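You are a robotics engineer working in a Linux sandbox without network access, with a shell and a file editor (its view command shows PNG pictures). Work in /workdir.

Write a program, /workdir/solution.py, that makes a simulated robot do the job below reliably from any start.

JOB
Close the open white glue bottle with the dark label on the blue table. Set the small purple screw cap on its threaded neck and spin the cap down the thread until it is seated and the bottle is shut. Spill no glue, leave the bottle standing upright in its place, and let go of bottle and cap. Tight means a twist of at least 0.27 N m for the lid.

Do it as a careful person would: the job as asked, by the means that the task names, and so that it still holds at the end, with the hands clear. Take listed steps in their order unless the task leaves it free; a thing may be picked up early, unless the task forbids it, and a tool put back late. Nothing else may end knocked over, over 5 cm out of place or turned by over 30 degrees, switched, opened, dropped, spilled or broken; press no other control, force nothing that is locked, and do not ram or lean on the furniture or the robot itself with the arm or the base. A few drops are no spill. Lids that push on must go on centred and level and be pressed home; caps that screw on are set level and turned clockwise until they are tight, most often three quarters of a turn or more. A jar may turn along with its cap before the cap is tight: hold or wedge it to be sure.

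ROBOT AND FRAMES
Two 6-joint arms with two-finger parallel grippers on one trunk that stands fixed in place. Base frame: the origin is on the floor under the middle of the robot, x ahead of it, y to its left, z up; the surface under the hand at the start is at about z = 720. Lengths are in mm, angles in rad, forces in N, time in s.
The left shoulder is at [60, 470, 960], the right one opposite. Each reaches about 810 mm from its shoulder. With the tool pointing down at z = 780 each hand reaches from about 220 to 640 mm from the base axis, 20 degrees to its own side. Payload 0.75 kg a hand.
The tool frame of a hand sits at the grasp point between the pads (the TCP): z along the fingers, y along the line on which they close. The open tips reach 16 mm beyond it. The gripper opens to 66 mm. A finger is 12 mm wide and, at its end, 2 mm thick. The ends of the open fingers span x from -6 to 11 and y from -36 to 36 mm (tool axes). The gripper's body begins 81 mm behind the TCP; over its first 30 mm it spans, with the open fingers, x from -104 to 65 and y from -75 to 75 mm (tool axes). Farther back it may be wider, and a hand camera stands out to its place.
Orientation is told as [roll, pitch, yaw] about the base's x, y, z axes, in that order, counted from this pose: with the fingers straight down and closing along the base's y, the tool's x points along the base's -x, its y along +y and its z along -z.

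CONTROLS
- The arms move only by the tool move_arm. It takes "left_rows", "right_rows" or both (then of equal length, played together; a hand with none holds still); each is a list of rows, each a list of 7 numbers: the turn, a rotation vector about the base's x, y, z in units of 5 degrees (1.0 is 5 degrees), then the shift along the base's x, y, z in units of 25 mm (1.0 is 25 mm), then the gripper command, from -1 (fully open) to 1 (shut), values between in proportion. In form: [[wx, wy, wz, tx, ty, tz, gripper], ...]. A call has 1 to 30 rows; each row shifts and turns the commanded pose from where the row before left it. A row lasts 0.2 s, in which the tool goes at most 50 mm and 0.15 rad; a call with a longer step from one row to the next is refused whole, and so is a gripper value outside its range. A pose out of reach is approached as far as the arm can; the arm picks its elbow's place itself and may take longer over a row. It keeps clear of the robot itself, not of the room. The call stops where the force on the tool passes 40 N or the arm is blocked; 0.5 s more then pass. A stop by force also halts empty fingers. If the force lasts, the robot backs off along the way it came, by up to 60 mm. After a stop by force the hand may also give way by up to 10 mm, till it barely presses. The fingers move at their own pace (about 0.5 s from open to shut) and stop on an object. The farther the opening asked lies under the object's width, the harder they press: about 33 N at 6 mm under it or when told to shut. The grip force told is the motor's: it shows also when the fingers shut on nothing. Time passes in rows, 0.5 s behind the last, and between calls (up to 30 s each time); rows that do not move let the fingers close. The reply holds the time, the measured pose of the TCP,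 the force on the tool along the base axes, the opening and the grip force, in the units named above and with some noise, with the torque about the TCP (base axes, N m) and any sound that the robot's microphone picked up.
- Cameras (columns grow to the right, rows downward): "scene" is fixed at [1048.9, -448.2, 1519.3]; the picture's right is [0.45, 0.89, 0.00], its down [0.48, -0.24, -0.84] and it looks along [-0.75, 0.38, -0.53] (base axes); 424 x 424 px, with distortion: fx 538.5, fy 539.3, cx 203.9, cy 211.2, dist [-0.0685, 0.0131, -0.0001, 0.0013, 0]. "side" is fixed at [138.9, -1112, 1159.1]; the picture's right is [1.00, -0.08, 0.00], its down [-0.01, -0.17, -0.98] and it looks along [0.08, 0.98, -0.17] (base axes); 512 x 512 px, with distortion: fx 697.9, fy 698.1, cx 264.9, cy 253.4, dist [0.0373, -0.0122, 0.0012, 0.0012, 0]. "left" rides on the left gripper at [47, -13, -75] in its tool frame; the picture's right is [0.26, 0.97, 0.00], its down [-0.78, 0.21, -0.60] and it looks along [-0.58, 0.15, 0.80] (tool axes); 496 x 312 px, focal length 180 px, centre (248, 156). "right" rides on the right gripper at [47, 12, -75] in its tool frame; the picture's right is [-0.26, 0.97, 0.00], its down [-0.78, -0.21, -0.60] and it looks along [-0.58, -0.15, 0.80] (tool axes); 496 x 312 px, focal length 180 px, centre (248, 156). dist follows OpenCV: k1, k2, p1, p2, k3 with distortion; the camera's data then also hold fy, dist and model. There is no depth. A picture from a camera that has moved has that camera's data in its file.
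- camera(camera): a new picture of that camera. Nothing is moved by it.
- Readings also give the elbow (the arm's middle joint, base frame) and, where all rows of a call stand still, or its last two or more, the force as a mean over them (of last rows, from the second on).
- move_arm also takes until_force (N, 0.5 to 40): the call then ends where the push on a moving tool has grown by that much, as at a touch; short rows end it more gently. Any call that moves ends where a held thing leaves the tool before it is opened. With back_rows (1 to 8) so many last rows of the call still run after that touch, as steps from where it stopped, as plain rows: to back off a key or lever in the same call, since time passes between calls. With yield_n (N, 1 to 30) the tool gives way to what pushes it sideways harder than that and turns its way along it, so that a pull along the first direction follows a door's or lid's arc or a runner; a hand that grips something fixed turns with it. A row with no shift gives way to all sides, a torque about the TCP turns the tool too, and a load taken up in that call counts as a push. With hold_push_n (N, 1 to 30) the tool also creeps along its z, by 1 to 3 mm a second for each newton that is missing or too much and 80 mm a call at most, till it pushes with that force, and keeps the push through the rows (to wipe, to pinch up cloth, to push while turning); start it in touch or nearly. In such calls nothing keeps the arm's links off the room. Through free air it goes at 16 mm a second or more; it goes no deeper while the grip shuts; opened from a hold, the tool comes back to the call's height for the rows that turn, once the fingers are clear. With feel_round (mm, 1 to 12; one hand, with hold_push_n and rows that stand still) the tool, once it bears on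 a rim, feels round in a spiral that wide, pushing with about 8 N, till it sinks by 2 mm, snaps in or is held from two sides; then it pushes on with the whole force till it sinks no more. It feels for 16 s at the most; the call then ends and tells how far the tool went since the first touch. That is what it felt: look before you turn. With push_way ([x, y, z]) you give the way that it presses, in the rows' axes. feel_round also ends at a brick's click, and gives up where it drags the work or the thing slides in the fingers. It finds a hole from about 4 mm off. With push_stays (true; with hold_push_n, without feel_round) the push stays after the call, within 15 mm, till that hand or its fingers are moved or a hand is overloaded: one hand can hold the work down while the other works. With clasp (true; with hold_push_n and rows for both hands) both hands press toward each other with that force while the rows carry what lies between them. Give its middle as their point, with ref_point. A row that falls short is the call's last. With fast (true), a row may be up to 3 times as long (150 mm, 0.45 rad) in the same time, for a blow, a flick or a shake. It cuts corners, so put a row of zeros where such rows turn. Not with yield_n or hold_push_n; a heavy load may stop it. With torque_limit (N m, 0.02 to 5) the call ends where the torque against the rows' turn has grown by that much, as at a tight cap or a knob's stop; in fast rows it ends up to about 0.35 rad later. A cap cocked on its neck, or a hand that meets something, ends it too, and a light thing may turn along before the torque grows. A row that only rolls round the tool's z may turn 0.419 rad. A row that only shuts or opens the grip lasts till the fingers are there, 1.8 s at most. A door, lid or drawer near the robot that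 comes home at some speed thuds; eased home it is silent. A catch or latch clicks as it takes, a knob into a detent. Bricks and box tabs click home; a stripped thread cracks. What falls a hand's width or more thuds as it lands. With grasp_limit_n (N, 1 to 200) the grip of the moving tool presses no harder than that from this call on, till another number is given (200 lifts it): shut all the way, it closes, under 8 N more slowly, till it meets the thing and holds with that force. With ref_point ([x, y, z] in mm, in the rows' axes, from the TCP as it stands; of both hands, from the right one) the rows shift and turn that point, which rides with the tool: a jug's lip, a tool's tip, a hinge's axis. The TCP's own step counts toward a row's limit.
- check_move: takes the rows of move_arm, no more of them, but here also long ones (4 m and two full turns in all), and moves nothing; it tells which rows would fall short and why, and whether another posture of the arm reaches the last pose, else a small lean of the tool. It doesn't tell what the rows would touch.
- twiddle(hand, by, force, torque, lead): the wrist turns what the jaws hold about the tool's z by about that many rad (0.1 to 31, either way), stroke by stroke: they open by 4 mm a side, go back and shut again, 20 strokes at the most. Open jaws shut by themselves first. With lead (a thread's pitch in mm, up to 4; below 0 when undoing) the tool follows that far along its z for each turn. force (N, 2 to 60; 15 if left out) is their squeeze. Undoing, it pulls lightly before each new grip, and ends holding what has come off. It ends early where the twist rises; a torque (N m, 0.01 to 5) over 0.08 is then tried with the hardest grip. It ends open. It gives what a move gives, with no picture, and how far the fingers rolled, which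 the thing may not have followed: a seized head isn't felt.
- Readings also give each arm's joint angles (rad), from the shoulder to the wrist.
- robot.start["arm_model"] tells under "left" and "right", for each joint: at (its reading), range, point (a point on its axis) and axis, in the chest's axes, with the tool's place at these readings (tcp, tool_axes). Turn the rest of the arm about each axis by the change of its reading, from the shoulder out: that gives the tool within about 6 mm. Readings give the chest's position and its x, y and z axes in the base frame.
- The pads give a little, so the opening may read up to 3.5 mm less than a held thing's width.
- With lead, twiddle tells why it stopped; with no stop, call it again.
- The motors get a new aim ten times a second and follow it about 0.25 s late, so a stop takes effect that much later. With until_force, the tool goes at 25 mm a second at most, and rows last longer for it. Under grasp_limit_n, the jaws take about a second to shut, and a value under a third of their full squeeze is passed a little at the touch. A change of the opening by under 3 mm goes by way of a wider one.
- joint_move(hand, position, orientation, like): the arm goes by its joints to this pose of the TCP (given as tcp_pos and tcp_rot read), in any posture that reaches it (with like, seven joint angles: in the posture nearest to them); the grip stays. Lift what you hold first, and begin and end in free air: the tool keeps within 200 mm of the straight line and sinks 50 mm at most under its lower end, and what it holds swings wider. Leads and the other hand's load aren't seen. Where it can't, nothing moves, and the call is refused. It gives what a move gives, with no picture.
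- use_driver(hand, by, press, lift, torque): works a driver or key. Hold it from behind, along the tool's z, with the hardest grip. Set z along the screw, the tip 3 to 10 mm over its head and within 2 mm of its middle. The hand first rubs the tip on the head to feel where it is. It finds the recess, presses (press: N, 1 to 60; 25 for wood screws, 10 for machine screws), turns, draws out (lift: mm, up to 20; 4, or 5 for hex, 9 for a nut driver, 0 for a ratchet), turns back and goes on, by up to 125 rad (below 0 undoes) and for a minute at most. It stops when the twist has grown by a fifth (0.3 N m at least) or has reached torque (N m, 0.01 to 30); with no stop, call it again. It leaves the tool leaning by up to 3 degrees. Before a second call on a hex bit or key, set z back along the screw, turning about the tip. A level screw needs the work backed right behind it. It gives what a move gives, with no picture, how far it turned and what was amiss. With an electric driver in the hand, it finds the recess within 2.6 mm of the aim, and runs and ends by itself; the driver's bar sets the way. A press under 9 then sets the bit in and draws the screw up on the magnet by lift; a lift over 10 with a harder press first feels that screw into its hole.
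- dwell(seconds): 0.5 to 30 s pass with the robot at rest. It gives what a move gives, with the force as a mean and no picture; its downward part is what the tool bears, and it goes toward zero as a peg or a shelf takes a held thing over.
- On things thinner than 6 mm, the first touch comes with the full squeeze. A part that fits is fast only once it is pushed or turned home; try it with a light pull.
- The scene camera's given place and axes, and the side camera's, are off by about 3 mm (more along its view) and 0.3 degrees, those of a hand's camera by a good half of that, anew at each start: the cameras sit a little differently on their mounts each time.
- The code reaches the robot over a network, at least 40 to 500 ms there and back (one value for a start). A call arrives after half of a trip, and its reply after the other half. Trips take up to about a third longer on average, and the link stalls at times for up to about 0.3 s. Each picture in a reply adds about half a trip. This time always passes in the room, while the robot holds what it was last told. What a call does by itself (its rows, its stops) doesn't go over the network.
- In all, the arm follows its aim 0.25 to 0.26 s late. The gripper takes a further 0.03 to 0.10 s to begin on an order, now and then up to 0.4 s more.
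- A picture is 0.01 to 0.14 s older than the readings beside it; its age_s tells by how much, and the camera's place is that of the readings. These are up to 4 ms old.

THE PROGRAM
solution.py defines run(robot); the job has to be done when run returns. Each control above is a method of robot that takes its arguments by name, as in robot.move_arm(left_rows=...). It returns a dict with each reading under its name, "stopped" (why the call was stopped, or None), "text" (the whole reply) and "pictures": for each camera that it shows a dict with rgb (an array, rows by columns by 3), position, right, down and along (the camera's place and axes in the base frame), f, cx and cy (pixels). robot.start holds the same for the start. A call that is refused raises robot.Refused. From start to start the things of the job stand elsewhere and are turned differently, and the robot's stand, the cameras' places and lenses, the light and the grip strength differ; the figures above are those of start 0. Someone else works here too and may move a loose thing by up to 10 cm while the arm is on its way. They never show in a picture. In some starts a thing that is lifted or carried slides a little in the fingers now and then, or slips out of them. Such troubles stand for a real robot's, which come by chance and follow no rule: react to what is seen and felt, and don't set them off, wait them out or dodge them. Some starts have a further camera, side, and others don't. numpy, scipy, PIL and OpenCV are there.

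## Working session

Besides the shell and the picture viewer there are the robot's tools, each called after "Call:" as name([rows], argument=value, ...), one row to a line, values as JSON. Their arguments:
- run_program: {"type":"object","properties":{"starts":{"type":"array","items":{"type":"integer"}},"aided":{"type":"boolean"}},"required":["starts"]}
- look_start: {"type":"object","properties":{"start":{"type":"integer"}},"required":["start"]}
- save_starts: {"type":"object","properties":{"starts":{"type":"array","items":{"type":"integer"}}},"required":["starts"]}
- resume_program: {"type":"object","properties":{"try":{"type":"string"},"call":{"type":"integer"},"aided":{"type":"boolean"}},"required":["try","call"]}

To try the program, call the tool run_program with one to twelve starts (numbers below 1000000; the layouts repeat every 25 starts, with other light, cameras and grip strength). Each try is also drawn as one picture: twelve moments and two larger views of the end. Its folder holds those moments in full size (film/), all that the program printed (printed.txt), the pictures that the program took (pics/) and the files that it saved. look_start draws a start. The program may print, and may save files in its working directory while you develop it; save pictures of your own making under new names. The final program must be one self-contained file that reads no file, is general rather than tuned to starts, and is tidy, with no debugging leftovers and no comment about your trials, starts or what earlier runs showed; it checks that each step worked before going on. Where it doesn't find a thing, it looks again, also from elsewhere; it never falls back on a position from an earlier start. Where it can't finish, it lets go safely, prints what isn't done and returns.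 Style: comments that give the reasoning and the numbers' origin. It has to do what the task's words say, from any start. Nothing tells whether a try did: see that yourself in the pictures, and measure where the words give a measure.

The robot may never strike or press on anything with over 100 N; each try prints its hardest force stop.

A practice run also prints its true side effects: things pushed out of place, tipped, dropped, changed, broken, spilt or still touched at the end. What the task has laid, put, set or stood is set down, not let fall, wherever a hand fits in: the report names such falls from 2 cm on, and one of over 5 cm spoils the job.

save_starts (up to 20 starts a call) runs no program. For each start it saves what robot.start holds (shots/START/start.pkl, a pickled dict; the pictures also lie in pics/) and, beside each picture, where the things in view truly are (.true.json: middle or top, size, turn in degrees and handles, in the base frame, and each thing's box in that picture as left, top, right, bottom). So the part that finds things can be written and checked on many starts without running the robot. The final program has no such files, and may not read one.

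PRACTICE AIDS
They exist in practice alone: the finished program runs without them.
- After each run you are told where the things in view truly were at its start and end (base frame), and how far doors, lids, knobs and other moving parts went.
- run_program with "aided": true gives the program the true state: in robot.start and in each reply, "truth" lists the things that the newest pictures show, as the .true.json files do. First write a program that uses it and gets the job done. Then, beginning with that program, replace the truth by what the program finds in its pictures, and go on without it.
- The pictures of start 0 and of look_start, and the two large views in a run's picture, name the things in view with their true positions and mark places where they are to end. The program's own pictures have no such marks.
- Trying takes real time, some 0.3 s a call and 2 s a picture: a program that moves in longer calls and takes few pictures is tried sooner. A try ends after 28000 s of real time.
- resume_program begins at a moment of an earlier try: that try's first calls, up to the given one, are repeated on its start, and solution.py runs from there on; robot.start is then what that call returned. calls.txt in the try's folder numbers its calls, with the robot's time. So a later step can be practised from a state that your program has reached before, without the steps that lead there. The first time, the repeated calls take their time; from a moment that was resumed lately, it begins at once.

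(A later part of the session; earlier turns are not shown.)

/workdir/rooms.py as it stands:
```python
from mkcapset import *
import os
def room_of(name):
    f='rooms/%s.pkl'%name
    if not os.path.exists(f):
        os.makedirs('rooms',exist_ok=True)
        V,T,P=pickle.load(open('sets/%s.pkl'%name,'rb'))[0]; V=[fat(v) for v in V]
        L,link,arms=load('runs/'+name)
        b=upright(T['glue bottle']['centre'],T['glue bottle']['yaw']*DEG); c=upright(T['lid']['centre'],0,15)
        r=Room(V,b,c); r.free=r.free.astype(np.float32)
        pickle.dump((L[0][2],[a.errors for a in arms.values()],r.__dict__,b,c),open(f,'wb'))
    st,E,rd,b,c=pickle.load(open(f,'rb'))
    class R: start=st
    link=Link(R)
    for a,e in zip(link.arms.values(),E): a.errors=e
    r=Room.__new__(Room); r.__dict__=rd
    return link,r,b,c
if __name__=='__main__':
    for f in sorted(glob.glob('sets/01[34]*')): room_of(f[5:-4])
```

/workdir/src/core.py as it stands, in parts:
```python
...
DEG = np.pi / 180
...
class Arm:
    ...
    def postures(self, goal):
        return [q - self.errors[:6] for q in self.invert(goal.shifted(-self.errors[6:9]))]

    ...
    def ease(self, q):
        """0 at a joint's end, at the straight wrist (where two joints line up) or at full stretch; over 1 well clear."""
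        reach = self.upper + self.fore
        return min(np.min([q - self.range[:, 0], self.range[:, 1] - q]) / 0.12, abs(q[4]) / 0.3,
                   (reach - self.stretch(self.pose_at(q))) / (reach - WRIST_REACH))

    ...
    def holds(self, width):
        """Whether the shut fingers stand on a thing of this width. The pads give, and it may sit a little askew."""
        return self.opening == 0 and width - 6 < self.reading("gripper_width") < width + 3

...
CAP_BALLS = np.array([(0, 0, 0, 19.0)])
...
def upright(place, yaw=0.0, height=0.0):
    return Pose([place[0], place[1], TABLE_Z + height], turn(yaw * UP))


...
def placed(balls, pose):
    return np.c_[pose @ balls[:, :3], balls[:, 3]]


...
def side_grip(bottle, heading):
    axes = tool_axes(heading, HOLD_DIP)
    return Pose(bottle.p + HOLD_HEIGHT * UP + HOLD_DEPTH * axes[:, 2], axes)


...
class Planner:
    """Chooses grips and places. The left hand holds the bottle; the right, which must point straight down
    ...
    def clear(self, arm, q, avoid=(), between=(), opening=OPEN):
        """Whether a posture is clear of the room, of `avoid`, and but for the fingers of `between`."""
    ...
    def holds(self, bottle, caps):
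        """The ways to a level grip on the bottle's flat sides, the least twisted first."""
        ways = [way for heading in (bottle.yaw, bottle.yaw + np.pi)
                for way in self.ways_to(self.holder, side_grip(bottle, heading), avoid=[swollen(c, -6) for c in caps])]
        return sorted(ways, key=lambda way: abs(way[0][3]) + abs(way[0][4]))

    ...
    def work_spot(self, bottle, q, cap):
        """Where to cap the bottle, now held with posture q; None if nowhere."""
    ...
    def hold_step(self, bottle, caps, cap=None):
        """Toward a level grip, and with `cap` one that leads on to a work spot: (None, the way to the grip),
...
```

```bash
cd /workdir; cat src/p1.py src/p3a.py src/p3b.py
```

```text
from itertools import chain, islice, product

import numpy as np
import cv2
from scipy import ndimage
from scipy.optimize import least_squares
from scipy.spatial.transform import Rotation

TABLE_Z = 720.0
UP = np.array([0.0, 0.0, 1.0])
DEG = np.pi / 180


class GiveUp(Exception):
    """The job cannot go on; the text says why."""


def turn(vector):
    return cv2.Rodrigues(np.asarray(vector, float))[0]


def turn_of(matrix):
    return Rotation.from_matrix(matrix).as_rotvec()


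def length(vector):
    return float(np.linalg.norm(vector))


def unit(vector):
    return vector / np.linalg.norm(vector, axis=-1, keepdims=True)


def turn_between(a, b):
    """The shortest turn (a rotation vector) that takes direction a to direction b."""
    axis = np.cross(a, b)
    return axis * np.arctan2(length(axis), a @ b) / max(length(axis), 1e-9)


def bearing(vector):
    return np.arctan2(vector[1], vector[0])


def wrap(angle, period=2 * np.pi):
    return (angle + period / 2) % period - period / 2


class Pose:
    """A place p and axes R (as columns)."""

    def __init__(self, p, R):
        self.p, self.R = np.array(p, float), np.array(R, float)

    def __matmul__(self, other):
        if isinstance(other, Pose):
            return Pose(self.p + self.R @ other.p, self.R @ other.R)
        return self.p + np.asarray(other, float) @ self.R.T

    def inverse(self):
        return Pose(-self.p @ self.R, self.R.T)

    def shifted(self, by):
        return Pose(self.p + by, self.R)

    def turned(self, vector, about=None):
        about, R = self.p if about is None else about, turn(vector)
        return Pose(about + R @ (self.p - about), R @ self.R)

    def toward(self, other, share):
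        return Pose(self.p + share * (other.p - self.p), turn(share * turn_of(other.R @ self.R.T)) @ self.R)

    def minus(self, other):
        return np.r_[self.p - other.p, turn_of(self.R @ other.R.T)]

    def plus(self, step):
        return Pose(self.p + step[:3], turn(step[3:]) @ self.R)

    def off(self, other):
        """How far two poses are apart, in mm or degrees, whichever is more."""
        way = self.minus(other)
        return max(length(way[:3]), length(way[3:]) / DEG)

    @property
    def z(self):
        return self.R[:, 2]

    @property
    def yaw(self):
        return bearing(self.R[:, 0])

    @property
    def tilt(self):
        return length(turn_between(UP, self.z))


def tool_axes(heading, dip):
    """Fingers that point along `heading` and `dip` below the level, closing on a level line."""
    return turn(heading * UP) @ turn([0, dip - np.pi / 2, 0]) @ np.diag([-1.0, 1.0, -1.0])


# ---------------------------------------------------------------- pictures and the table's pattern

# The table is mapped in 2 mm cells, about what a pixel covers, over all that the hands can reach.
CELL, MAP_CORNER, MAP_SHAPE = 2.0, np.array([140.0, -560.0]), (400, 560)
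# How far a fixed camera may be from where it is said to be, in its own axes: most along its view.
FIXED_CAMERA_SPREAD = np.array([2, 2, 8] + [0.2 * DEG] * 3)
# An arm's errors: offsets of the three big joints and of the three wrist joints (these make up the
# stated 2 to 6 degrees), a shift of its foot, and a shift and a turn of its camera on the mount.
ERROR_SPREAD = np.repeat([0.6 * DEG, 3 * DEG, 1.5, 1.7, 0.17 * DEG], 3)


def is_blue(rgb):
    r, g, b = np.moveaxis(rgb, -1, 0)
    return (b - r > 0.2 * b + 12) & (g > r) & (b > g + 15)


def is_pale(rgb):
    return (rgb.min(-1) > 70) & (np.ptp(rgb, axis=-1) < 0.3 * rgb.max(-1))


def is_purple(rgb):
    r, g, b = np.moveaxis(rgb, -1, 0)
    return (r - g > 1 + 0.08 * r) & (b - g > 18) & (b > r - 5)


class View:
    """A picture without lens distortion, and the best guess of its camera's pose."""

    def __init__(self, name, picture):
        self.name = name
        # The given centre counts from the picture's edge, OpenCV from the first pixel's middle.
        self.K = np.array([[picture["f"], 0, picture["cx"] - 0.5],
                           [0, picture.get("fy", picture["f"]), picture["cy"] - 0.5], [0, 0, 1]])
        rgb = np.ascontiguousarray(picture["rgb"], np.float32)
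        if "dist" in picture:
            maps = cv2.initUndistortRectifyMap(self.K, np.array(picture["dist"], float), None, self.K,
                                               rgb.shape[1::-1], cv2.CV_32FC1)
            rgb = cv2.remap(rgb, *maps, cv2.INTER_CUBIC, borderMode=cv2.BORDER_REPLICATE).clip(0, 255)
        self.rgb = rgb
        axes = np.array([picture["right"], picture["down"], picture["along"]], float).T
        self.pose = self.told = Pose(picture["position"], Rotation.from_matrix(axes).as_matrix())
        self.smooth = cv2.GaussianBlur(rgb, (0, 0), 0.8)
        self.blue = is_blue(self.smooth)

    def project(self, points):
        seen = (np.atleast_2d(points) - self.pose.p) @ self.pose.R @ self.K.T
        return np.where(seen[:, 2:] > 1, seen[:, :2] / np.maximum(seen[:, 2:], 1.0), -1e4)

    def shows(self, mask, points):
        """Whether a mask is set at each point's pixel; never for points out of the picture."""
        u, v = np.round(self.project(points)).T
        within = (u >= 0) & (v >= 0) & (u < mask.shape[1]) & (v < mask.shape[0])
        return within & mask[(v * within).astype(int), (u * within).astype(int)]

    def rays(self, pixels):
        pixels = np.atleast_2d(pixels)
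        return unit(np.c_[pixels, np.ones(len(pixels))] @ np.linalg.inv(self.K).T @ self.pose.R.T)

    def at_height(self, pixels, z):
        rays = self.rays(pixels)
        return self.pose.p + rays * (z - self.pose.p[2]) / np.minimum(rays[:, 2:], -1e-3)

    def flatten(self):
        """Lays the table's part of the picture out on the map: its pattern, and a weight for each cell."""
        eye, R = self.pose.p, self.pose.R
        x0, y0 = MAP_CORNER - eye[:2]
        dz, half = TABLE_Z - eye[2], CELL / 2
        homography = self.K @ R.T @ np.array([[0, half, x0 - half / 2], [half, 0, y0 - half / 2], [0, 0, dz]])

        def warp(image):
            fine = cv2.warpPerspective(image, homography, (2 * MAP_SHAPE[1], 2 * MAP_SHAPE[0]),
                                       flags=cv2.INTER_LINEAR | cv2.WARP_INVERSE_MAP)
            return cv2.resize(fine, MAP_SHAPE[::-1], interpolation=cv2.INTER_AREA)

        rows, columns = np.ogrid[:MAP_SHAPE[0], :MAP_SHAPE[1]]
        depth = (x0 + CELL * rows) * R[0, 2] + (y0 + CELL * columns) * R[1, 2] + dz * R[2, 2]
        pixel_mm = np.sqrt(np.maximum(depth, 1) ** 3 / abs(dz)) / self.K[0, 0]
        bare = cv2.erode(self.blue.astype(np.float32), np.ones((5, 5)), borderValue=0)
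        valid = ((warp(bare) > 0.99) & (depth > 10) & (pixel_mm < 4.5)).astype(np.float32)

        def blur(image, sigma):
            return cv2.GaussianBlur(image * valid, (0, 0), sigma) / (cv2.GaussianBlur(valid, (0, 0), sigma) + 1e-6)

        # Blue often saturates, so red and green carry the pattern. A band pass of the
        # logarithm drops exposure, shading and grain.
        tone = warp(np.log(self.rgb @ np.float32([0.45, 0.45, 0.1]) + 10))
        pattern = blur(tone, 0.9) - blur(tone, 4)
        self.pattern = valid * pattern / np.sqrt(blur(pattern ** 2, 6) + 0.006 ** 2)
        self.weight = (valid / (pixel_mm ** 2 + 2)).astype(np.float32)


def mosaic(views):
    weight = sum(view.weight for view in views)
    return sum(view.pattern * view.weight for view in views) / (weight + 1e-9), weight


def match_patches(view, pattern, weight, reach, half=14, least=0.45):
    """Table points in a flattened view, and where another pattern shows them within `reach` cells."""
    shared = cv2.blur(((view.weight > 0) & (weight > 0)).astype(np.float32), (2 * half + 1,) * 2)
    wide, found = half + reach, []
    for i in range(wide, MAP_SHAPE[0] - wide, 15):
        for j in range(wide, MAP_SHAPE[1] - wide, 15):
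            if shared[i, j] < 0.7:
                continue
            score = cv2.matchTemplate(pattern[i - wide:i + wide + 1, j - wide:j + wide + 1],
                                      view.pattern[i - half:i + half + 1, j - half:j + half + 1], cv2.TM_CCORR_NORMED)
            _, best, _, (v, u) = cv2.minMaxLoc(score)
            if best > least and 0 < min(u, v) and max(u, v) < 2 * reach:
                before, after = score[[u - 1, u], [v, v - 1]], score[[u + 1, u], [v, v + 1]]
                du, dv = 0.5 * (before - after) / (before + after - 2 * best - 1e-9)
                found.append([[i, j], [i + u - reach + du, j + v - reach + dv]])
    cells = np.reshape(found, (-1, 2, 2))
    points = np.concatenate([MAP_CORNER + CELL * cells, np.full((len(cells), 2, 1), TABLE_Z)], 2)
    return points[:, 0], points[:, 1]


def align_roughly(view, pattern, weight):
    """Turns a hand's view so that most of its patches fall on the map. 6 degrees are some 30 cells."""
    view.flatten()
    here, there = (unit(points - view.pose.p) for points in match_patches(view, pattern, weight, 30, 18, 0.25))
    if len(here) < 8:
        return False

    def best_turn(chosen):
        U, _, Vt = np.linalg.svd(there[chosen].T @ here[chosen] + 1e-3 * np.eye(3))
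        return U @ np.diag([1, 1, np.linalg.det(U @ Vt)]) @ Vt

    pairs = np.random.default_rng(0).integers(len(here), size=(300, 2))
    agree = max((np.linalg.norm(here @ best_turn(pair).T - there, axis=1) < 0.015 for pair in pairs), key=np.sum)
    if agree.sum() < max(8, 0.25 * len(here)):
        return False
    view.pose = Pose(view.pose.p, best_turn(agree) @ view.pose.R)
    view.flatten()
    return True


def table_hits(pose, rays):
    """Where camera rays meet the table, and how that moves with a small step of the camera's pose."""
    rays = rays @ pose.R.T
    arms = rays * (TABLE_Z - pose.p[2]) / rays[:, 2:]
    slide = np.zeros((len(rays), 2, 3))
    slide[:, :, :2] = np.eye(2)
    slide[:, :, 2] = -rays[:, :2] / rays[:, 2:]
    return (pose.p + arms)[:, :2], np.concatenate([slide, np.cross(arms[:, None], slide)], 2)


def calibrate(views, arms, reach, scatter):
    """Moves all cameras at once till they agree on the table's pattern, and fits the arms' errors to that.

    `reach` (cells) is how far apart the views may still be, `scatter` (mm) how well a match should fit.
    Gives each view's count of good matches."""
    links = []
    for i, a in enumerate(views):
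        for j, b in enumerate(views[:i]):
            in_a, in_b = match_patches(a, b.pattern, b.weight, reach)
            if len(in_a) > 3:
                links.append((i, j, a.pose.inverse() @ in_a, b.pose.inverse() @ in_b))
    of_view = np.arange(6 * len(views)).reshape(-1, 6)
    of_arm = dict(zip(arms, of_view.size + np.arange(2 * len(ERROR_SPREAD)).reshape(2, -1)))
    size = of_view.size + 2 * len(ERROR_SPREAD)

    def add(unknowns, rates, miss, weights):
        normal[np.ix_(unknowns, unknowns)] += rates.T * weights @ rates
        slope[unknowns] += rates.T * weights @ miss

    for _ in range(8):
        normal, slope, counts = np.zeros((size, size)), np.zeros(size), np.zeros(len(views))
        for side, arm in arms.items():
            add(of_arm[side], np.eye(len(ERROR_SPREAD)), arm.errors, ERROR_SPREAD ** -2)
        for own, view in zip(of_view, views):
            if view.name in arms:
                arm = arms[view.name]
                expected = arm.camera_at(view.q)
                rates = [arm.camera_at(view.q, arm.errors + step).minus(expected) / 1e-4
                         for step in 1e-4 * np.eye(len(ERROR_SPREAD))]
                # Play and sag leave about half a millimetre and a tenth of a degree unexplained.
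                add(np.r_[own, of_arm[view.name]], np.c_[np.eye(6), -np.transpose(rates)],
                    view.pose.minus(expected), np.repeat([0.5, 0.1 * DEG], 3) ** -2)
            else:
                axes = np.kron(np.eye(2), view.told.R.T)
                add(own, axes, axes @ view.pose.minus(view.told), FIXED_CAMERA_SPREAD ** -2)
        for i, j, rays_a, rays_b in links:
            (hit_a, by_a), (hit_b, by_b) = table_hits(views[i].pose, rays_a), table_hits(views[j].pose, rays_b)
            miss = hit_a - hit_b
            trust = 1 / (1 + (miss ** 2).sum(1) / scatter ** 2) ** 2
            # Patches overlap and are used in many pairs, so some ten matches count as one.
            add(np.r_[of_view[i], of_view[j]], np.concatenate([by_a, -by_b], 2).reshape(-1, 12), miss.ravel(),
                np.repeat(trust, 2) / scatter ** 2 / 10)
            counts[[i, j]] += trust.sum()
        step = -np.linalg.solve(normal, slope)
        for own, view in zip(of_view, views):
            view.pose = view.pose.plus(step[own])
        for side, arm in arms.items():
            arm.errors = arm.errors + step[of_arm[side]]
    return counts


def register(views, arms):
    """Brings all views into one frame and learns the arms' errors. Tells whether both arms had enough to go by."""
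    fixed, hands = ([view for view in views if (view.name in arms) == moving] for moving in (False, True))
    for view in views:
        view.flatten()
    # The fixed cameras start the map; if they show too little of the pattern, a hand's view does.
    for known in (fixed, hands[:1]):
        for view in 2 * hands:
            if view not in known and align_roughly(view, *mosaic(known)):
                known.append(view)
        if len(known) > len(views) / 2:
            break
    for group, reach, scatter in ((known, 8, 5), (views, 6, 2), (views, 3, 1)):
        counts = calibrate(group, arms, reach, scatter)
        for view in hands:
            view.pose = arms[view.name].camera_at(view.q)
        for view in views:
            view.flatten()
    note("calibrated", len(known), counts, *[np.r_[a.errors[:6] / DEG, a.errors[6:12]] for a in arms.values()])
    return all(sum(view.name == side and count > 30 for view, count in zip(views, counts)) >= 3 for side in arms)


# ---------------------------------------------------------------- seeing the bottle and the cap

def ring(z, a, b=None, squareness=2.0, count=48):
    """Points round a level superellipse with half axes a and b."""
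    angle = np.linspace(0, 2 * np.pi, count, endpoint=False)
    c, s = np.cos(angle), np.sin(angle)
    radius = (np.abs(c) ** squareness + np.abs(s) ** squareness) ** (-1 / squareness)
    return np.c_[a * radius * c, (b or a) * radius * s, np.full(count, z)]


def sample(image, pixels):
    pixels = np.asarray(pixels, np.float32)
    return cv2.remap(image, pixels[..., 0], pixels[..., 1], cv2.INTER_LINEAR, borderMode=cv2.BORDER_REPLICATE)


def bottle_edge(inner, outer, rise):
    """How much each spot looks like the bottle's border. `rise` is the colour's change outward."""
    return (0.5 * rise[..., 2] - rise[..., 0]) * (is_pale(inner) & is_blue(outer))


def held_bottle_edge(inner, outer, rise):
    """The same, where the dark holding hand may lie behind it."""
    darker = outer.max(-1) < 0.6 * inner.min(-1)
    return (0.5 * rise[..., 2] - rise[..., 0]) * (is_pale(inner) & (is_blue(outer) | darker))


def mouth_edge(inner, outer, rise):
    """From above, the mouth is a grey disc on the white shoulder."""
    return rise.mean(-1) * (is_pale(outer) & ~is_blue(inner) & ~is_purple(inner)
                            & (inner.mean(-1) > 0.3 * outer.mean(-1)))


def cap_edge(inner, outer, rise):
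    """The cap has more red than green, the table less, bottle and robot neither. Glare can whiten the cap's top."""
    glare = (inner.min(-1) > 130) & (inner[..., 0] > inner[..., 1] - 5)
    return (rise[..., 1] - rise[..., 0]) * (is_purple(inner) & ~is_purple(outer) | glare & is_blue(outer))


def outline(view, pose, corners):
    """Evenly spread points of a convex part that lie on its outline in a view, and the outward normals there."""
    placed = pose @ corners
    if ((placed - view.pose.p) @ view.pose.z).min() < 15:
        return np.zeros((0, 3)), np.zeros((0, 2))
    pixels = view.project(placed)
    order = cv2.convexHull(pixels.astype(np.float32), returnPoints=False)[:, 0]
    order = np.r_[order, order[0]]
    run = np.r_[0, np.cumsum(np.linalg.norm(np.diff(pixels[order], axis=0), axis=1))]
    marks = np.linspace(0, run[-1], int(np.clip(run[-1] / 2.5, 16, 120)), endpoint=False)
    points = np.transpose([np.interp(marks, run, column) for column in corners[order].T])
    spots = view.project(pose @ points)
    along = np.roll(spots, -1, 0) - np.roll(spots, 1, 0)
    inside = ((spots > 3) & (spots < np.array(view.rgb.shape[1::-1]) - 4)).all(1)
    return points[inside], unit(along[:, ::-1] * [1, -1] + 1e-9)[inside]


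def find_edges(view, pose, parts, reach_mm):
    """Searches across each part's outline. Gives the model points with an edge near them, their
    normals, the edges' pixels, and how many points were tried."""
    found, tried = [], 0
    reach = np.ceil(max(2.0, reach_mm * view.K[0, 0] / length(pose @ parts[0][0].mean(0) - view.pose.p)))
    steps = np.arange(-reach - 2.5, reach + 2.6, 0.5)
    for corners, edge_of in parts:
        points, normals = outline(view, pose, corners)
        if not len(points):
            continue
        spots = view.project(pose @ points)
        colours = sample(view.smooth, spots[:, None] + steps[:, None] * normals[:, None])
        strength = edge_of(colours[:, :-10], colours[:, 10:], colours[:, 6:-4] - colours[:, 4:-6]).clip(0)
        offsets = steps[5:-5]
        peak = np.argmax(strength * (1 - 0.4 * (offsets / reach) ** 2), 1)
        top = strength[np.arange(len(peak)), peak]
        near = (strength - 0.6 * top[:, None]).clip(0) * (np.abs(offsets - offsets[peak, None]) < 1.6)
        offset = (near @ offsets) / (near.sum(1) + 1e-9)
        good = (top > 5) & (np.abs(offsets[peak]) < reach)
        found.append(np.c_[points, normals, spots + offset[:, None] * normals][good])
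        tried += len(points)
    found = np.vstack(found + [np.zeros((0, 7))])
    return found[:, :3], found[:, 3:5], found[:, 5:], tried


def fit_shape(views, parts, guess, spread, reaches=(12, 8, 5, 3, 2), slack=1.0):
    """Moves a shape till its outlines lie on the edges in all views. `spread` tells how far the guess may be off
    (three shifts, three turns). Gives the pose, and for each view the share of the outline that agrees within
    `slack` times a pixel and a millimetre."""
    pose = guess
    for reach in reaches:
        edges = [find_edges(view, pose, parts, reach) for view in views]
        for _ in range(4):
            normal = np.diag(1 / np.square(spread))
            slope, shares = normal @ pose.minus(guess), []
            for view, (points, normals, pixels, tried) in zip(views, edges):
                placed, camera = pose @ points, view.K @ view.pose.R.T
                spots, depth = view.project(placed), (placed - view.pose.p) @ view.pose.z
                miss = ((spots - pixels) * normals).sum(1)
                pull = (normals @ camera[:2] - (normals * spots).sum(1)[:, None] * camera[2]) / depth[:, None]
                rates = np.c_[pull, np.cross(placed - pose.p, pull)]
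                scatter = np.maximum(0.8, 0.3 * reach * view.K[0, 0] / depth)
                # Neighbouring points err alike, so some four of them count as one.
                weighted = rates.T / (scatter ** 2 + miss ** 2) / 4
                normal += weighted @ rates
                slope += weighted @ miss
                shares.append(np.sum(np.abs(miss) < slack * (1 + view.K[0, 0] / depth)) / max(tried, 16))
            pose = pose.plus(-np.linalg.solve(normal, slope))
    return pose, np.array(shares)


# The bottle, from the middle of its foot, x along its width, as measured from its outline in pictures.
BOTTLE_THICKNESS, NECK_WIDTH = 42.0, 25.0
BODY = np.vstack([ring(0, 29.6, 17.8, 2.5), ring(4.3, 33.2, 21.3, 2.5), ring(104, 33.2, 21.3, 2.5),
                  ring(112.6, 31.3, 20.2, 2.5), ring(138, 13.8)])
NECK, MOUTH = np.vstack([ring(140, 12.5), ring(152.5, 12.2)]), ring(152.5, 11.7)
BOTTLE = [(BODY, bottle_edge), (NECK, bottle_edge)]
BOTTLE_FROM_ABOVE = [(BODY, held_bottle_edge), (MOUTH, mouth_edge)]
# A cap that is off centre meets the neck at the bottle's full height, 20 mm above the rim that shows.
NECK_TOP = 173.0
# The cap, from its middle, z toward its closed end; and that middle's height on the thread's start.
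CAP_WIDTH, CAP_HALF, CAP_ON_THREAD = 30.0, 15.0, 164.5
CAP = [(np.vstack([ring(-15, 15), ring(13, 14.4), ring(15, 13)]), cap_edge)]
BOTTLE_BALLS = np.array([(x, 0, z, 23) for x in (-12, 12) for z in (15, 38, 60, 82, 104)]
                        + [(0, 0, 128, 20), (0, 0, 150, 16), (0, 0, 166, 17)], float)
CAP_BALLS = np.array([(0, 0, 0, 19.0)])
# Spreads for fit_shape: a thing that stands on the table, and one that may lean or hang.
STANDING = np.array([30, 30, 0.7, 0.1 * DEG, 0.1 * DEG, 40 * DEG])
LOOSE = np.array([10, 10, 4, 4 * DEG, 4 * DEG, 8 * DEG])


def upright(place, yaw=0.0, height=0.0):
    return Pose([place[0], place[1], TABLE_Z + height], turn(yaw * UP))


def stood(bottle):
    return upright(bottle.p, bottle.yaw)


def stands(cap):
    return cap.z[2] > 0.7


def lies(cap):
    return abs(cap.z[2]) <= 0.7


def placed(balls, pose):
    return np.c_[pose @ balls[:, :3], balls[:, 3]]


def seen_through(views, points):
    """In how many views the table shows at most of these points, so that nothing can be there."""
    return sum(view.shows(view.blue & (view.smooth[..., 2] > 90), points).mean() > 0.6 for view in views)


def confirm_bottle(views, guess, spread=STANDING):
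    """The bottle's pose near a guess and how well it fits, or None and 0."""
    pose, shares = fit_shape(views, BOTTLE, guess, spread, (18, 12, 8, 5, 3, 2))
    score = shares.sum() - 0.5 * seen_through(views, pose @ [(0, 0, 100), (0, 0, 115), (0, 0, 130)])
    return (pose, score) if score > 0.35 and shares.max() > 0.22 else (None, 0.0)


def find_bottle(views):
    """Tries every spot of the table for a slim thing with a white top, then fits the bottle to the best ones."""
    x, y = np.mgrid[200:760:5, -450:450:5].astype(float)
    feet = np.c_[x.ravel(), y.ravel(), np.full(x.size, TABLE_Z)]
    votes = np.zeros(len(feet))
    for view in views:
        pale, across = is_pale(view.smooth), unit(np.cross(feet - view.pose.p + 1e-3, UP))
        white = np.mean([view.shows(pale, feet + z * UP) for z in (100, 115, 130, 145)], 0)
        table = np.mean([view.shows(view.blue, feet + z * UP) for z in (3, 100, 120, 145)], 0)
        slim = np.mean([view.shows(view.blue, feet + z * UP + by * across) for z in (10, 90) for by in (-45, 45)], 0)
        votes += white * (0.2 + slim) - table
    votes = ndimage.gaussian_filter(votes.reshape(x.shape), 1)
    peaks = np.flatnonzero((votes == ndimage.maximum_filter(votes, 9)) & (votes > 0.15))
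    fits = [confirm_bottle(views, upright(feet[peak], yaw * DEG))
            for peak in peaks[np.argsort(-votes.ravel()[peaks])][:3] for yaw in (0, 45, 90, 135)]
    best, _ = max(fits, key=lambda fit: fit[1], default=(None, 0))
    return best and confirm_bottle(views, best)[0]


def confirm_cap(views, guess, spread=STANDING, reaches=(8, 5, 3, 2)):
    """The cap's pose near a guess and how well it fits, or None and 0."""
    pose, shares = fit_shape(views, CAP, guess, spread, reaches)
    core = pose @ np.vstack([ring(-8, 7, count=4), ring(8, 7, count=4)])
    purple = np.array([view.shows(is_purple(view.smooth), core).any() for view in views])
    score = shares @ purple - 0.5 * seen_through(views, core)
    return (pose, score) if score > 0.3 and shares.max() > 0.3 else (None, 0.0)


def sharp_shares(views, cap):
    """How closely the cap's outline fits in each view by itself, so that the cameras' errors don't blur it."""
    return np.array([fit_shape([view], CAP, cap, np.repeat([3, 1e-3], 3), (3, 2), 0.25)[1][0] for view in views])


def closed_end_first(view, cap):
    """1 if a view agrees that the cap's z is toward its closed end, down to -1 if it shows the opposite. The hollow
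    end gives off under half the table's blue, the closed one two thirds of it in shade and all of it on top."""
    facing = cap.z @ unit(view.pose.p - cap.p)
    end, table = (np.median(sample(view.smooth, view.project(points)[None])[..., 2])
                  for points in (cap @ ring(np.sign(facing) * CAP_HALF, 5), upright(cap.p) @ ring(0, 35)))
    brighter = end / (table + 1) - (0.6 if lies(cap) else 0.7)
    return facing * np.clip(brighter / 0.2, -1, 1) * (abs(facing) > 0.25)


def read_cap(views, spot):
    """The cap near a spot on the table, on its rim, its side or its top, and how well it fits; or None and 0."""
    def fit(axes):
        return confirm_cap(views, Pose([*spot[:2], TABLE_Z + CAP_HALF], axes), reaches=(14, 8, 5, 3, 2))

    standing, _ = fit(np.eye(3))
    lying, _ = max((fit(tool_axes(heading, 0)) for heading in np.arange(6) * np.pi / 6), key=lambda fit: fit[1])
    fits = [(cap, liking * sharp_shares(views, cap)) for cap, liking in ((standing, 1.0), (lying, 0.9)) if cap]
    cap, shares = max(fits, key=lambda fit: fit[1].sum(), default=(None, np.zeros(1)))
    note("read", *[100 * fit[1] for fit in fits])
    if shares.max() < 0.5:
        return None, 0.0
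    if shares ** 2 @ [closed_end_first(view, cap) for view in views] < 0:
        cap = cap.turned(np.pi * cap.R[:, 0])
    return cap, shares.sum()


def find_cap(views):
    """Fits the cap to each purple spot of about its size."""
    spots = []
    for view in views:
        _, _, stats, middles = cv2.connectedComponentsWithStats(is_purple(view.smooth).astype(np.uint8))
        for area, middle in zip(stats[1:, cv2.CC_STAT_AREA], middles[1:]):
            spot = view.at_height(middle, TABLE_Z + CAP_HALF)[0]
            size = np.sqrt(area) * ((spot - view.pose.p) @ view.pose.z) / view.K[0, 0]
            if (14 < size < 55 and area > 12 and 140 < spot[0] < 900 and abs(spot[1]) < 560
                    and all(length(spot - other) > 12 for other in spots)):
                spots.append(spot)
    return max((read_cap(views, spot) for spot in spots), key=lambda fit: fit[1], default=(None, 0))[0]


# ---------------------------------------------------------------- what is in the way

VOXEL = 8.0
# The plate that the arms stand on (its corners), as the pictures show it.
PLATE = np.array([[-300, -620, 790], [178, 620, 845]])


class Room:
    """The table and what stands on it, other than bottle and cap."""

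    def __init__(self, views, bottle, cap):
        # Wherever a camera sees the table, the whole line of sight is free. What is left of a
        # column, counted from the table up, is taken as solid. Nothing here is over 250 mm tall.
        self.corner = np.r_[MAP_CORNER, TABLE_Z]
        shape = (*(np.array(MAP_SHAPE) * CELL / VOXEL).astype(int), 44)
        points = self.corner + VOXEL * np.moveaxis(np.indices(shape), 0, -1)
        hidden = points[..., 2] < TABLE_Z + 250
        for view in views:
            bare = ndimage.binary_opening(view.blue & (view.smooth[..., 2] > 70), iterations=2)
            hidden[hidden] = ~view.shows(bare, points[hidden])
        self.near_edge = points[np.argmax((~hidden[..., 0]).mean(1) > 0.3), 0, 0, 0]
        hidden &= points[..., 0] > self.near_edge + 20
        for thing, radius in ((bottle, 60), (cap, 35)):
            hidden &= np.linalg.norm(points[..., :2] - thing.p[:2], axis=-1) > radius
        hidden[..., 0] = ndimage.binary_opening(hidden[..., 0], np.ones((2, 2)))
        solid = np.logical_and.accumulate(hidden, axis=2)
        # Things may overhang their foot, as a spray head does.
        solid = hidden & ndimage.maximum_filter(solid, (9, 9, 1))
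        self.free = VOXEL * ndimage.distance_transform_edt(~solid)

    def gap(self, balls):
        """The least distance of some balls from the things on the table."""
        cells = ((balls[:, :3] - self.corner) / VOXEL).T
        return np.min(ndimage.map_coordinates(self.free, cells, order=1, mode="nearest") - balls[:, 3])

    def inset(self, balls):
        return np.min(balls[:, 0] - balls[:, 3]) - self.near_edge

    def has_spot(self, balls):
        """Whether a thing can stand here: clear of the others and well in from the table's edge."""
        return self.gap(balls) > 12 and self.inset(balls) > 5


def gap_between(some, others):
    apart = np.linalg.norm(some[:, None, :3] - others[:, :3], axis=-1)
    return np.min(apart - some[:, 3:] - others[:, 3])
```

```bash
cd /workdir; ls rooms | tr '\n' ' '; cat > t14.py <<'E'
from rooms import *
import core
name=[f[6:-4] for f in glob.glob('rooms/*start14.pkl')][0]
link,room,b,c=room_of(name); L,R=link.arms.values()
print(b.p,b.yaw/DEG,c.p,room.near_edge)
b=upright([387,64],-37*DEG); caps=[placed(CAP_BALLS,c)]
for care in(1,.5):
    P=Planner(L,R,room,care)
    for q in L.postures(side_grip(b,b.yaw)):
        print(care,'q',(q/DEG).round(),L.ease(q),P.clear(L,q))
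        t=time.time(); g=P.work_spot(b,q,c); print('  ',g and (g.p,g.yaw/DEG),time.time()-t)
    print([(w[0]/DEG).round() for w in P.holds(b,caps)])
    t=time.time(); s=P.hold_step(b,caps,c); print(s and (s[0] and (s[0].p,s[0].yaw/DEG),s[1] and s[1][0]/DEG),time.time()-t)
E
python3 t14.py
```

```text
013_start0.pkl 013_start1.pkl 013_start2.pkl 013_start3.pkl 013_start4.pkl 013_start5.pkl 014_start11.pkl 014_start12.pkl 014_start13.pkl 014_start14.pkl 014_start15.pkl 014_start16.pkl 014_start17.pkl 014_start18.pkl 014_start6.pkl 014_start7.pkl 014_start8.pkl 014_start9.pkl [458. 179. 720.] 39.0 [410. -70. 735.] 156.0
1 q [  60.   46.  118. -158.   67.  170.] 0.73660506641083 False
   None 1.699164867401123
1 q [ 60.  46. 118.  22. -67. -10.] 3.4382193478230603 False
   None 1.7086584568023682
[]
((array([387.,  64., 720.]), np.float64(-51.14448557475338)), None) 0.06978893280029297
0.5 q [  60.   46.  118. -158.   67.  170.] 0.73660506641083 True
   None 3.611387014389038
0.5 q [ 60.  46. 118.  22. -67. -10.] 3.4382193478230603 True
   (array([280., -20., 720.]), np.float64(-95.81652293555409)) 0.022535085678100586
[array([ 60.,  46., 118.,  22., -67., -10.]), array([  60.,   46.,  118., -158.,   67.,  170.])]
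(None, array([ 59.8,  46.4, 117.8,  22.4, -67.2, -10.1])) 0.0312044620513916
```

```bash
cd /workdir; grep -v "read\|step\| see " runs/024_start21/out.txt | awk '/cap gripped/{p=1} p' | cut -c1-210 | head -90
```

```text
#296 cap gripped [-0.3 -0.3  6.4] cap [405.8 -72.2 734.7] y2 t0.0 ERR [-4.2 -2.2 -0.3] tt0 | [404.9 -74.  740.7] z [ 5.7 14.7] F 1 0 7 Tz 0.08 w 28.3 24.4 <410 -70 735 y180 t0> <286 -27 807 y-125 t0>
#299 628s in hand [-1.  -0.6  1.4 -0.   0.   0. ] cap [279.9 -15.1 941.8] y17 t0.4 ERR [-4.1  0.9 -2.2] tt0
#299 628s body [0.9] bottle [282.1 -27.3 806.5] y-125 t0.3 ERR [-3.9 -0.3 -0.5] y0 tt0
#299 628s mouth [0.6] bottle [282.1 -27.4 806.5] y-125 t0.3 ERR [-3.9 -0.4 -0.5] y0 tt0
#302 above [-0.5 -0.1] | [280.6 -31.2 917.2] z [ 1.6 15.4] F 0 0 6 Tz 0.04 w 28.3 24.3 <285 -29 912 y-165 t0> <286 -27 807 y-125 t0>
   FAULT missneck
#304 enter [ 0.2 -1.1] 12.48 | [281.2 -32.3 912.6] z [ 2.  16.1] F 3 4 14 Tz 0.08 w 28.3 24.5 <286 -29 908 y-165 t1> <286 -27 807 y-125 t0>
   #305 STOPPED move_arm stopped in row 5 (right hand): it sank and bears again, or is held from two sides; the commanded pose is now the measured one
   #305 move_arm {'the right tool went since the first touch': [0.8, 1.2, -15.1], 'stopped in row 5 (right hand)': 'it sank and bears again, or is held from two sides; the commanded pose is now the measured one
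#305 felt [1.1 0.2] -2.71 | [282.1 -31.1 897.4] z [ 2.1 16.9] F 3 5 2 Tz 0.03 w 28.3 24.9 <286 -29 893 y-168 t10> <287 -27 807 y-125 t0>
#306 on [1.7 1.1] 0.28 | [282.7 -30.2 900.4] z [ 2.1 16.5] F -10 -20 -3 Tz -0.08 w 28.3 24.1 <287 -28 896 y-167 t10> <287 -27 807 y-125 t0>
   #315 EVENT lid [410. -70. 739.] -> [412. -67. 735.] y 178.0 t 0 at t= 312.8
#322 717s sought [ 0. -0.  1.] cap [407.5 -66.2 735.5] y-6 t0.0 ERR [-4.5  0.8  0.5] tt0
#335 gripped | [280.5 -35.5 811.6] z [-30.7 -47.7] F -5 4 0 Tz 0.33 w 39.0 24.0 <412 -67 735 y178 t0> <291 -30 808 y-124 t2>
#356 cap gripped [ 0. -0.  5.] cap [409.7 -65.9 734.9] y-8 t0.0 ERR [-2.3 -0.9 -0.1] tt0 | [411.  -66.2 739.7] z [-15.3   3.2] F 4 4 5 Tz 0.05 w 28.6 24.4 <412 -65 735 y178 t0> <292 -31 807 y-124 t1>
#359 790s in hand [-1.4 -0.4  1.8 -0.   0.   0. ] cap [276.1 -29.1 938.4] y6 t0.4 ERR [-4.9  0.9 -1.6] tt0
#359 790s body [0.7] bottle [287.6 -30.9 806.5] y-123 t0.8 ERR [-4.4  0.1 -0.5] y1 tt1
#359 790s mouth [0.6] bottle [287.9 -30.9 806.5] y-123 t0.8 ERR [-4.1  0.1 -0.5] y1 tt1
#362 above [ 1.1 -0.3] | [293.3 -31.5 917.1] z [-15.4  -0.4] F 3 4 6 Tz 0.03 w 28.6 24.3 <295 -32 913 y-168 t0> <292 -31 807 y-124 t1>
#365 above [0.7 1. ] | [292.9 -30.2 914.3] z [-15.4  -0.3] F 4 8 6 Tz 0.09 w 28.6 24.0 <294 -31 910 y-168 t0> <292 -31 807 y-123 t1>
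#368 above [-0.2 -0. ] | [292.  -31.2 916.3] z [-15.5  -0.5] F 2 5 6 Tz 0.03 w 28.6 23.8 <294 -32 912 y-168 t0> <292 -31 807 y-123 t1>
#369 enter [-0.1  1.2] 13.19 | [292.1 -30.1 912.4] z [-15.5  -0. ] F -0 1 14 Tz 0.06 w 28.6 23.7 <294 -30 908 y-168 t1> <292 -31 807 y-123 t1>
   #370 STOPPED move_arm stopped in row 5 (right hand): it sank and bears again, or is held from two sides; the commanded pose is now the measured one
   #370 move_arm {'the right tool went since the first touch': [0.7, -0.1, -11.2], 'stopped in row 5 (right hand)': 'it sank and bears again, or is held from two sides; the commanded pose is now the measured on
#370 felt [0.5 1.2] 1.87 | [292.8 -30.  901. ] z [-15.9  -0.2] F -2 -4 1 Tz 0.0 w 28.6 24.1 <295 -30 898 y-167 t15> <292 -31 807 y-123 t0>
#371 on [2.1 3.1] 1.11 | [294.3 -28.2 900.3] z [-15.1   0.4] F 11 14 13 Tz 0.11 w 28.6 24.1 <297 -28 897 y-168 t14> <293 -30 807 y-123 t1>
   #380 EVENT lid [414. -64. 738.] -> [410. -63. 735.] y 169.0 t 0 at t= 402.8
#387 886s sought [-0. -0.  1.] cap [405.2 -62.7 735.3] y-4 t0.0 ERR [-4.8  0.3  0.3] tt0
#400 gripped | [282.8 -39.3 811.3] z [-28.5 -49.1] F 5 -4 -3 Tz -0.31 w 39.0 24.7 <410 -63 735 y169 t0> <293 -33 808 y-122 t1>
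#421 cap gripped [-1.  -0.2  7.7] cap [407.1 -63.1 734.9] y23 t0.0 ERR [-2.9 -0.1 -0.1] tt0 | [410.1 -63.8 741.9] z [-15.3   3. ] F 4 3 4 Tz 0.07 w 28.1 24.1 <410 -63 735 y169 t0> <293 -34 807 y-122 t0>
#424 960s in hand [-1.1 -0.3  1.6  0.  -0.  -0. ] cap [279.2 -31.9 941.8] y36 t0.0 ERR [-4.8  1.1 -2.2] tt0
#424 960s body [0.7] bottle [289.1 -33.5 806.5] y-122 t0.5 ERR [-3.9  0.5 -0.5] y0 tt0
#424 960s mouth [0.6] bottle [289.2 -33.3 806.5] y-122 t0.5 ERR [-3.8  0.7 -0.5] y0 tt0
#427 above [1.1 0.6] | [295.4 -32.3 920.2] z [-15.4  -0.2] F 3 3 7 Tz 0.01 w 28.1 23.1 <296 -33 914 y-178 t0> <293 -34 807 y-122 t0>
#430 above [0.2 0.9] | [294.6 -32.  920.9] z [-15.5  -0.4] F 2 4 7 Tz 0.11 w 28.1 23.9 <295 -33 915 y-178 t0> <293 -34 807 y-122 t0>
#433 above [-0.8 -0.2] | [293.6 -33.  918.8] z [-15.4  -0.5] F 2 4 6 Tz 0.04 w 28.1 24.1 <294 -34 912 y-178 t0> <293 -34 807 y-122 t0>
#434 enter [-0.9 -0.5] 6.72 | [293.5 -33.4 908. ] z [-15.5  -0.5] F 3 4 6 Tz 0.0 w 28.1 23.7 <294 -34 902 y-178 t0> <293 -34 807 y-122 t0>
#435 on [-0.5 -0.3] -10.45 | [293.9 -33.1 890.8] z [-15.6  -0.7] F 2 2 7 Tz 0.03 w 28.1 24.1 <294 -33 885 y-178 t0> <294 -34 807 y-122 t0>
#443 wound cap [289.1 -33.1 884.5] y-6 t0.0 ERR [-4.9  0.9  0.5] tt0 | [290.2 -33.2 933.8] z [0.1 0.2] F 12 23 2 Tz -0.05 w 52.0 0.0 <294 -34 884 y-178 t0> <294 -34 806 y-122 t0>
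#445 wound cap [288.6 -33.5 884.4] y-16 t0.0 ERR [-5.4  0.5  0.4] tt0 | [288.5 -32.1 900.5] z [0.  0.2] F 1 2 6 Tz -0.02 w 52.0 0.1 <294 -34 884 y-178 t0> <294 -34 806 y-122 t0>
#447 at cap [ 0.  -0.2 -0. ] | [288.6 -33.3 888.5] z [0.1 0.3] F 2 5 6 Tz -0.04 w 52.0 0.0 <294 -34 884 y-178 t0> <294 -34 806 y-122 t0>
#451 turn 0.42 | [289.3 -33.8 885.6] z [0.  0.1] F -2 -2 11 Tz 0.06 w 28.6 24.0 <294 -33 884 y159 t0> <294 -34 807 y-122 t0>
#451 1040s twist 0.00
#452 turn 0.84 | [289.2 -33.6 885.3] z [0.  0.2] F 1 3 12 Tz 0.06 w 28.6 24.1 <294 -34 884 y135 t0> <294 -34 807 y-121 t0>
#452 1044s twist 0.00
#453 turn 1.26 | [289.1 -33.4 884.9] z [0.1 0.3] F 1 3 11 Tz 0.0 w 28.6 23.8 <294 -34 884 y110 t0> <294 -34 806 y-121 t0>
#453 1047s twist -0.06
#454 turn 1.68 | [289.2 -33.2 884.7] z [0.1 0.3] F 1 2 11 Tz 0.05 w 28.6 23.8 <294 -34 883 y87 t0> <294 -34 806 y-121 t0>
#454 1050s twist -0.00
#455 turn 2.10 | [289.6 -33.1 884.4] z [0.2 0.3] F 0 2 11 Tz -0.04 w 28.6 23.7 <294 -34 883 y62 t0> <294 -34 806 y-121 t0>
#455 1053s twist -0.09
#456 turn 2.52 | [290.3 -33.  884. ] z [0.2 0.5] F 6 12 15 Tz 0.06 w 28.6 24.0 <294 -34 883 y38 t0> <294 -34 806 y-121 t0>
#456 1056s twist 0.01
#457 turn 2.94 | [290.7 -33.2 883.8] z [0.3 0.5] F 4 9 13 Tz 0.06 w 28.6 24.1 <294 -34 883 y14 t0> <294 -34 806 y-121 t0>
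#457 1058s twist 0.01
#458 turn 3.36 | [290.8 -33.7 883.7] z [0.5 0.4] F 0 1 11 Tz -0.02 w 28.6 24.4 <294 -34 882 y-10 t0> <294 -34 806 y-121 t0>
#458 1061s twist -0.07
#459 turn 3.78 | [290.9 -34.1 883.4] z [0.5 0.4] F 5 7 14 Tz 0.03 w 28.6 24.2 <294 -34 882 y-34 t0> <294 -34 806 y-121 t0>
#459 1063s twist -0.02
#460 turn 3.92 | [290.9 -34.2 883.3] z [0.5 0.3] F 5 9 13 Tz -0.02 w 28.6 23.7 <294 -34 882 y-42 t0> <294 -34 806 y-121 t0>
#460 1065s twist -0.07
#461 turn 4.06 | [290.8 -34.5 883.1] z [0.5 0.2] F 0 0 10 Tz 0.08 w 28.6 24.3 <294 -34 882 y-50 t0> <294 -34 806 y-121 t0>
#461 1068s twist 0.03
#462 turn 4.20 | [290.8 -34.6 883. ] z [0.5 0.2] F -1 -0 12 Tz 0.11 w 28.6 24.1 <294 -34 882 y-58 t0> <294 -34 806 y-121 t0>
#462 1070s twist 0.06
#463 turn 4.34 | [290.7 -34.6 882.9] z [0.5 0.2] F -1 -1 10 Tz 0.27 w 28.6 24.1 <294 -34 882 y-65 t0> <294 -34 806 y-121 t0>
#465 1078s twist 0.19
#466 turn 4.48 | [290.5 -34.6 882.8] z [0.4 0.2] F 1 -1 11 Tz 0.31 w 28.6 23.8 <294 -34 882 y-73 t0> <294 -34 806 y-121 t0>
#468 1086s twist 0.25
#469 turn 4.62 | [290.7 -34.7 882.4] z [0.5 0.1] F -0 -2 10 Tz 0.28 w 28.3 23.5 <294 -34 882 y-75 t0> <294 -34 806 y-121 t0>
#471 1094s twist 0.22
#472 turn 4.76 | [291.  -35.1 882.3] z [0.6 0.1] F -1 -4 10 Tz 0.48 w 28.1 23.7 <294 -33 882 y-78 t0> <294 -33 806 y-122 t0>
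#474 1103s twist 0.39
#475 turn 4.90 | [290.8 -35.  882.1] z [0.5 0. ] F -0 -5 9 Tz 0.6 w 28.1 23.4 <294 -33 882 y-83 t0> <294 -33 806 y-122 t0>
#477 1113s twist 0.49
#478 turn 5.04 | [290.5 -35.  882. ] z [0.4 0. ] F -6 -13 6 Tz 0.61 w 28.1 22.7 <294 -33 881 y-89 t0> <294 -33 806 y-123 t0>
#480 1122s twist 0.52
#494 leg 1.98 bottle [287.2 -32.2 815.9] y-122 t1.9 ERR [-4.8 -1.2  0.9] y1 tt0 | [281.1 -38.2 818.4] z [-28.8 -49. ] F 11 -10 -16 Tz -0.17 w 38.7 24.4 <292 -32 890 y-89 t0> <292 -31 815 y-123 t0>
#499 leg 14.18 bottle [301.6  29.4 822.8] y-110 t1.3 ERR [ -4.4 -10.6  13.8] y3 tt24 | [297.3  35.5 826.7] z [-19.9 -53.3] F 10 -10 -11 Tz 0.03 w 38.7 24.3 <313 70 877 y-76 t24> <306 40 809 y-113 t24>
#503 slid bottle [302.1  38.9 809.8] y-112 t23.4 ERR [-2.9 -1.1  0.8] y1 tt24 | [297.3  35.5 826.7] z [-19.9 -53.3] F 10 -10 -11 Tz 0.03 w 38.7 24.3 <313 70 877 y-76 t24> <305 40 809 y-113 t24>
#509 slid bottle [291.7   3.4 808.1] y-109 t1.2 ERR [-3.3  1.4  1.1] y1 tt1 | [286.6  -4.3 819.1] z [-20.2 -53.2] F -9 11 9 Tz -0.29 w 39.3 6.1 <294 2 882 y-76 t1> <295 2 807 y-110 t1>
#511 set down bottle [293.3   2.6 806.5] y-109 t0.0 ERR [-4.7  4.6 -0.5] y0 tt1 | [290.1  -7.7 819. ] z [-19.9 -53.4] F -9 8 12 Tz 0.12 w 39.5 6.4 <298 -1 882 y-75 t1> <298 -2 807 y-109 t1>
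#514 let go | [290.1  -7.9 819.2] z [-20.1 -53.4] F -3 3 3 Tz 0.18 w 63.2 0.0 <299 -2 881 y-75 t0> <299 -2 806 y-109 t0>
#530 gripped | [292.3  -7.9 807.7] z [-17.5 -54. ] F 3 -2 -1 Tz 0.03 w 39.0 24.0 <301 -3 882 y-75 t1> <300 -2 807 y-109 t1>
#535 leg 9.08 bottle [294.1  -4.  809. ] y-108 t0.8 ERR [-3.9  1.   2. ] y1 tt1 | [290.6  -7.9 818.9] z [-17.5 -54. ] F 9 -8 -7 Tz -0.09 w 39.8 24.6 <298 -5 882 y-75 t1> <298 -5 807 y-109 t1>
#539 slid bottle [293.8  -4.  808.5] y-108 t0.4 ERR [-3.2  1.   1.5] y1 tt1 | [290.6  -7.9 818.9] z [-17.5 -54. ] F 9 -8 -7 Tz -0.09 w 39.8 24.6 <298 -5 882 y-75 t1> <297 -5 807 y-109 t1>
#541 set down bottle [294.3  -3.7 806.5] y-108 t0.0 ERR [-5.7  2.3 -0.5] y0 tt1 | [292.4  -8.9 818.9] z [-17.4 -54.1] F -8 10 13 Tz 0.09 w 39.5 24.9 <300 -6 882 y-74 t1> <300 -6 807 y-108 t1>
#544 let go | [292.7  -9.2 819.1] z [-17.5 -54.1] F -4 2 2 Tz 0.2 w 63.4 0.0 <299 -6 881 y-74 t0> <299 -6 806 y-108 t0>
#560 gripped | [292.  -12.7 804.8] z [-17.7 -53.9] F -7 7 8 Tz 0.18 w 39.0 24.0 <301 -7 882 y-74 t0> <300 -7 807 y-108 t0>
#565 leg 1.49 bottle [295.6  -5.4 816.5] y-107 t0.4 ERR [-4.4  0.6  1.5] y1 tt1 | [291.7 -12.3 813.6] z [-17.7 -53.9] F 10 -8 -17 Tz -0.11 w 39.0 24.2 <300 -7 890 y-74 t1> <300 -6 815 y-108 t1>
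```

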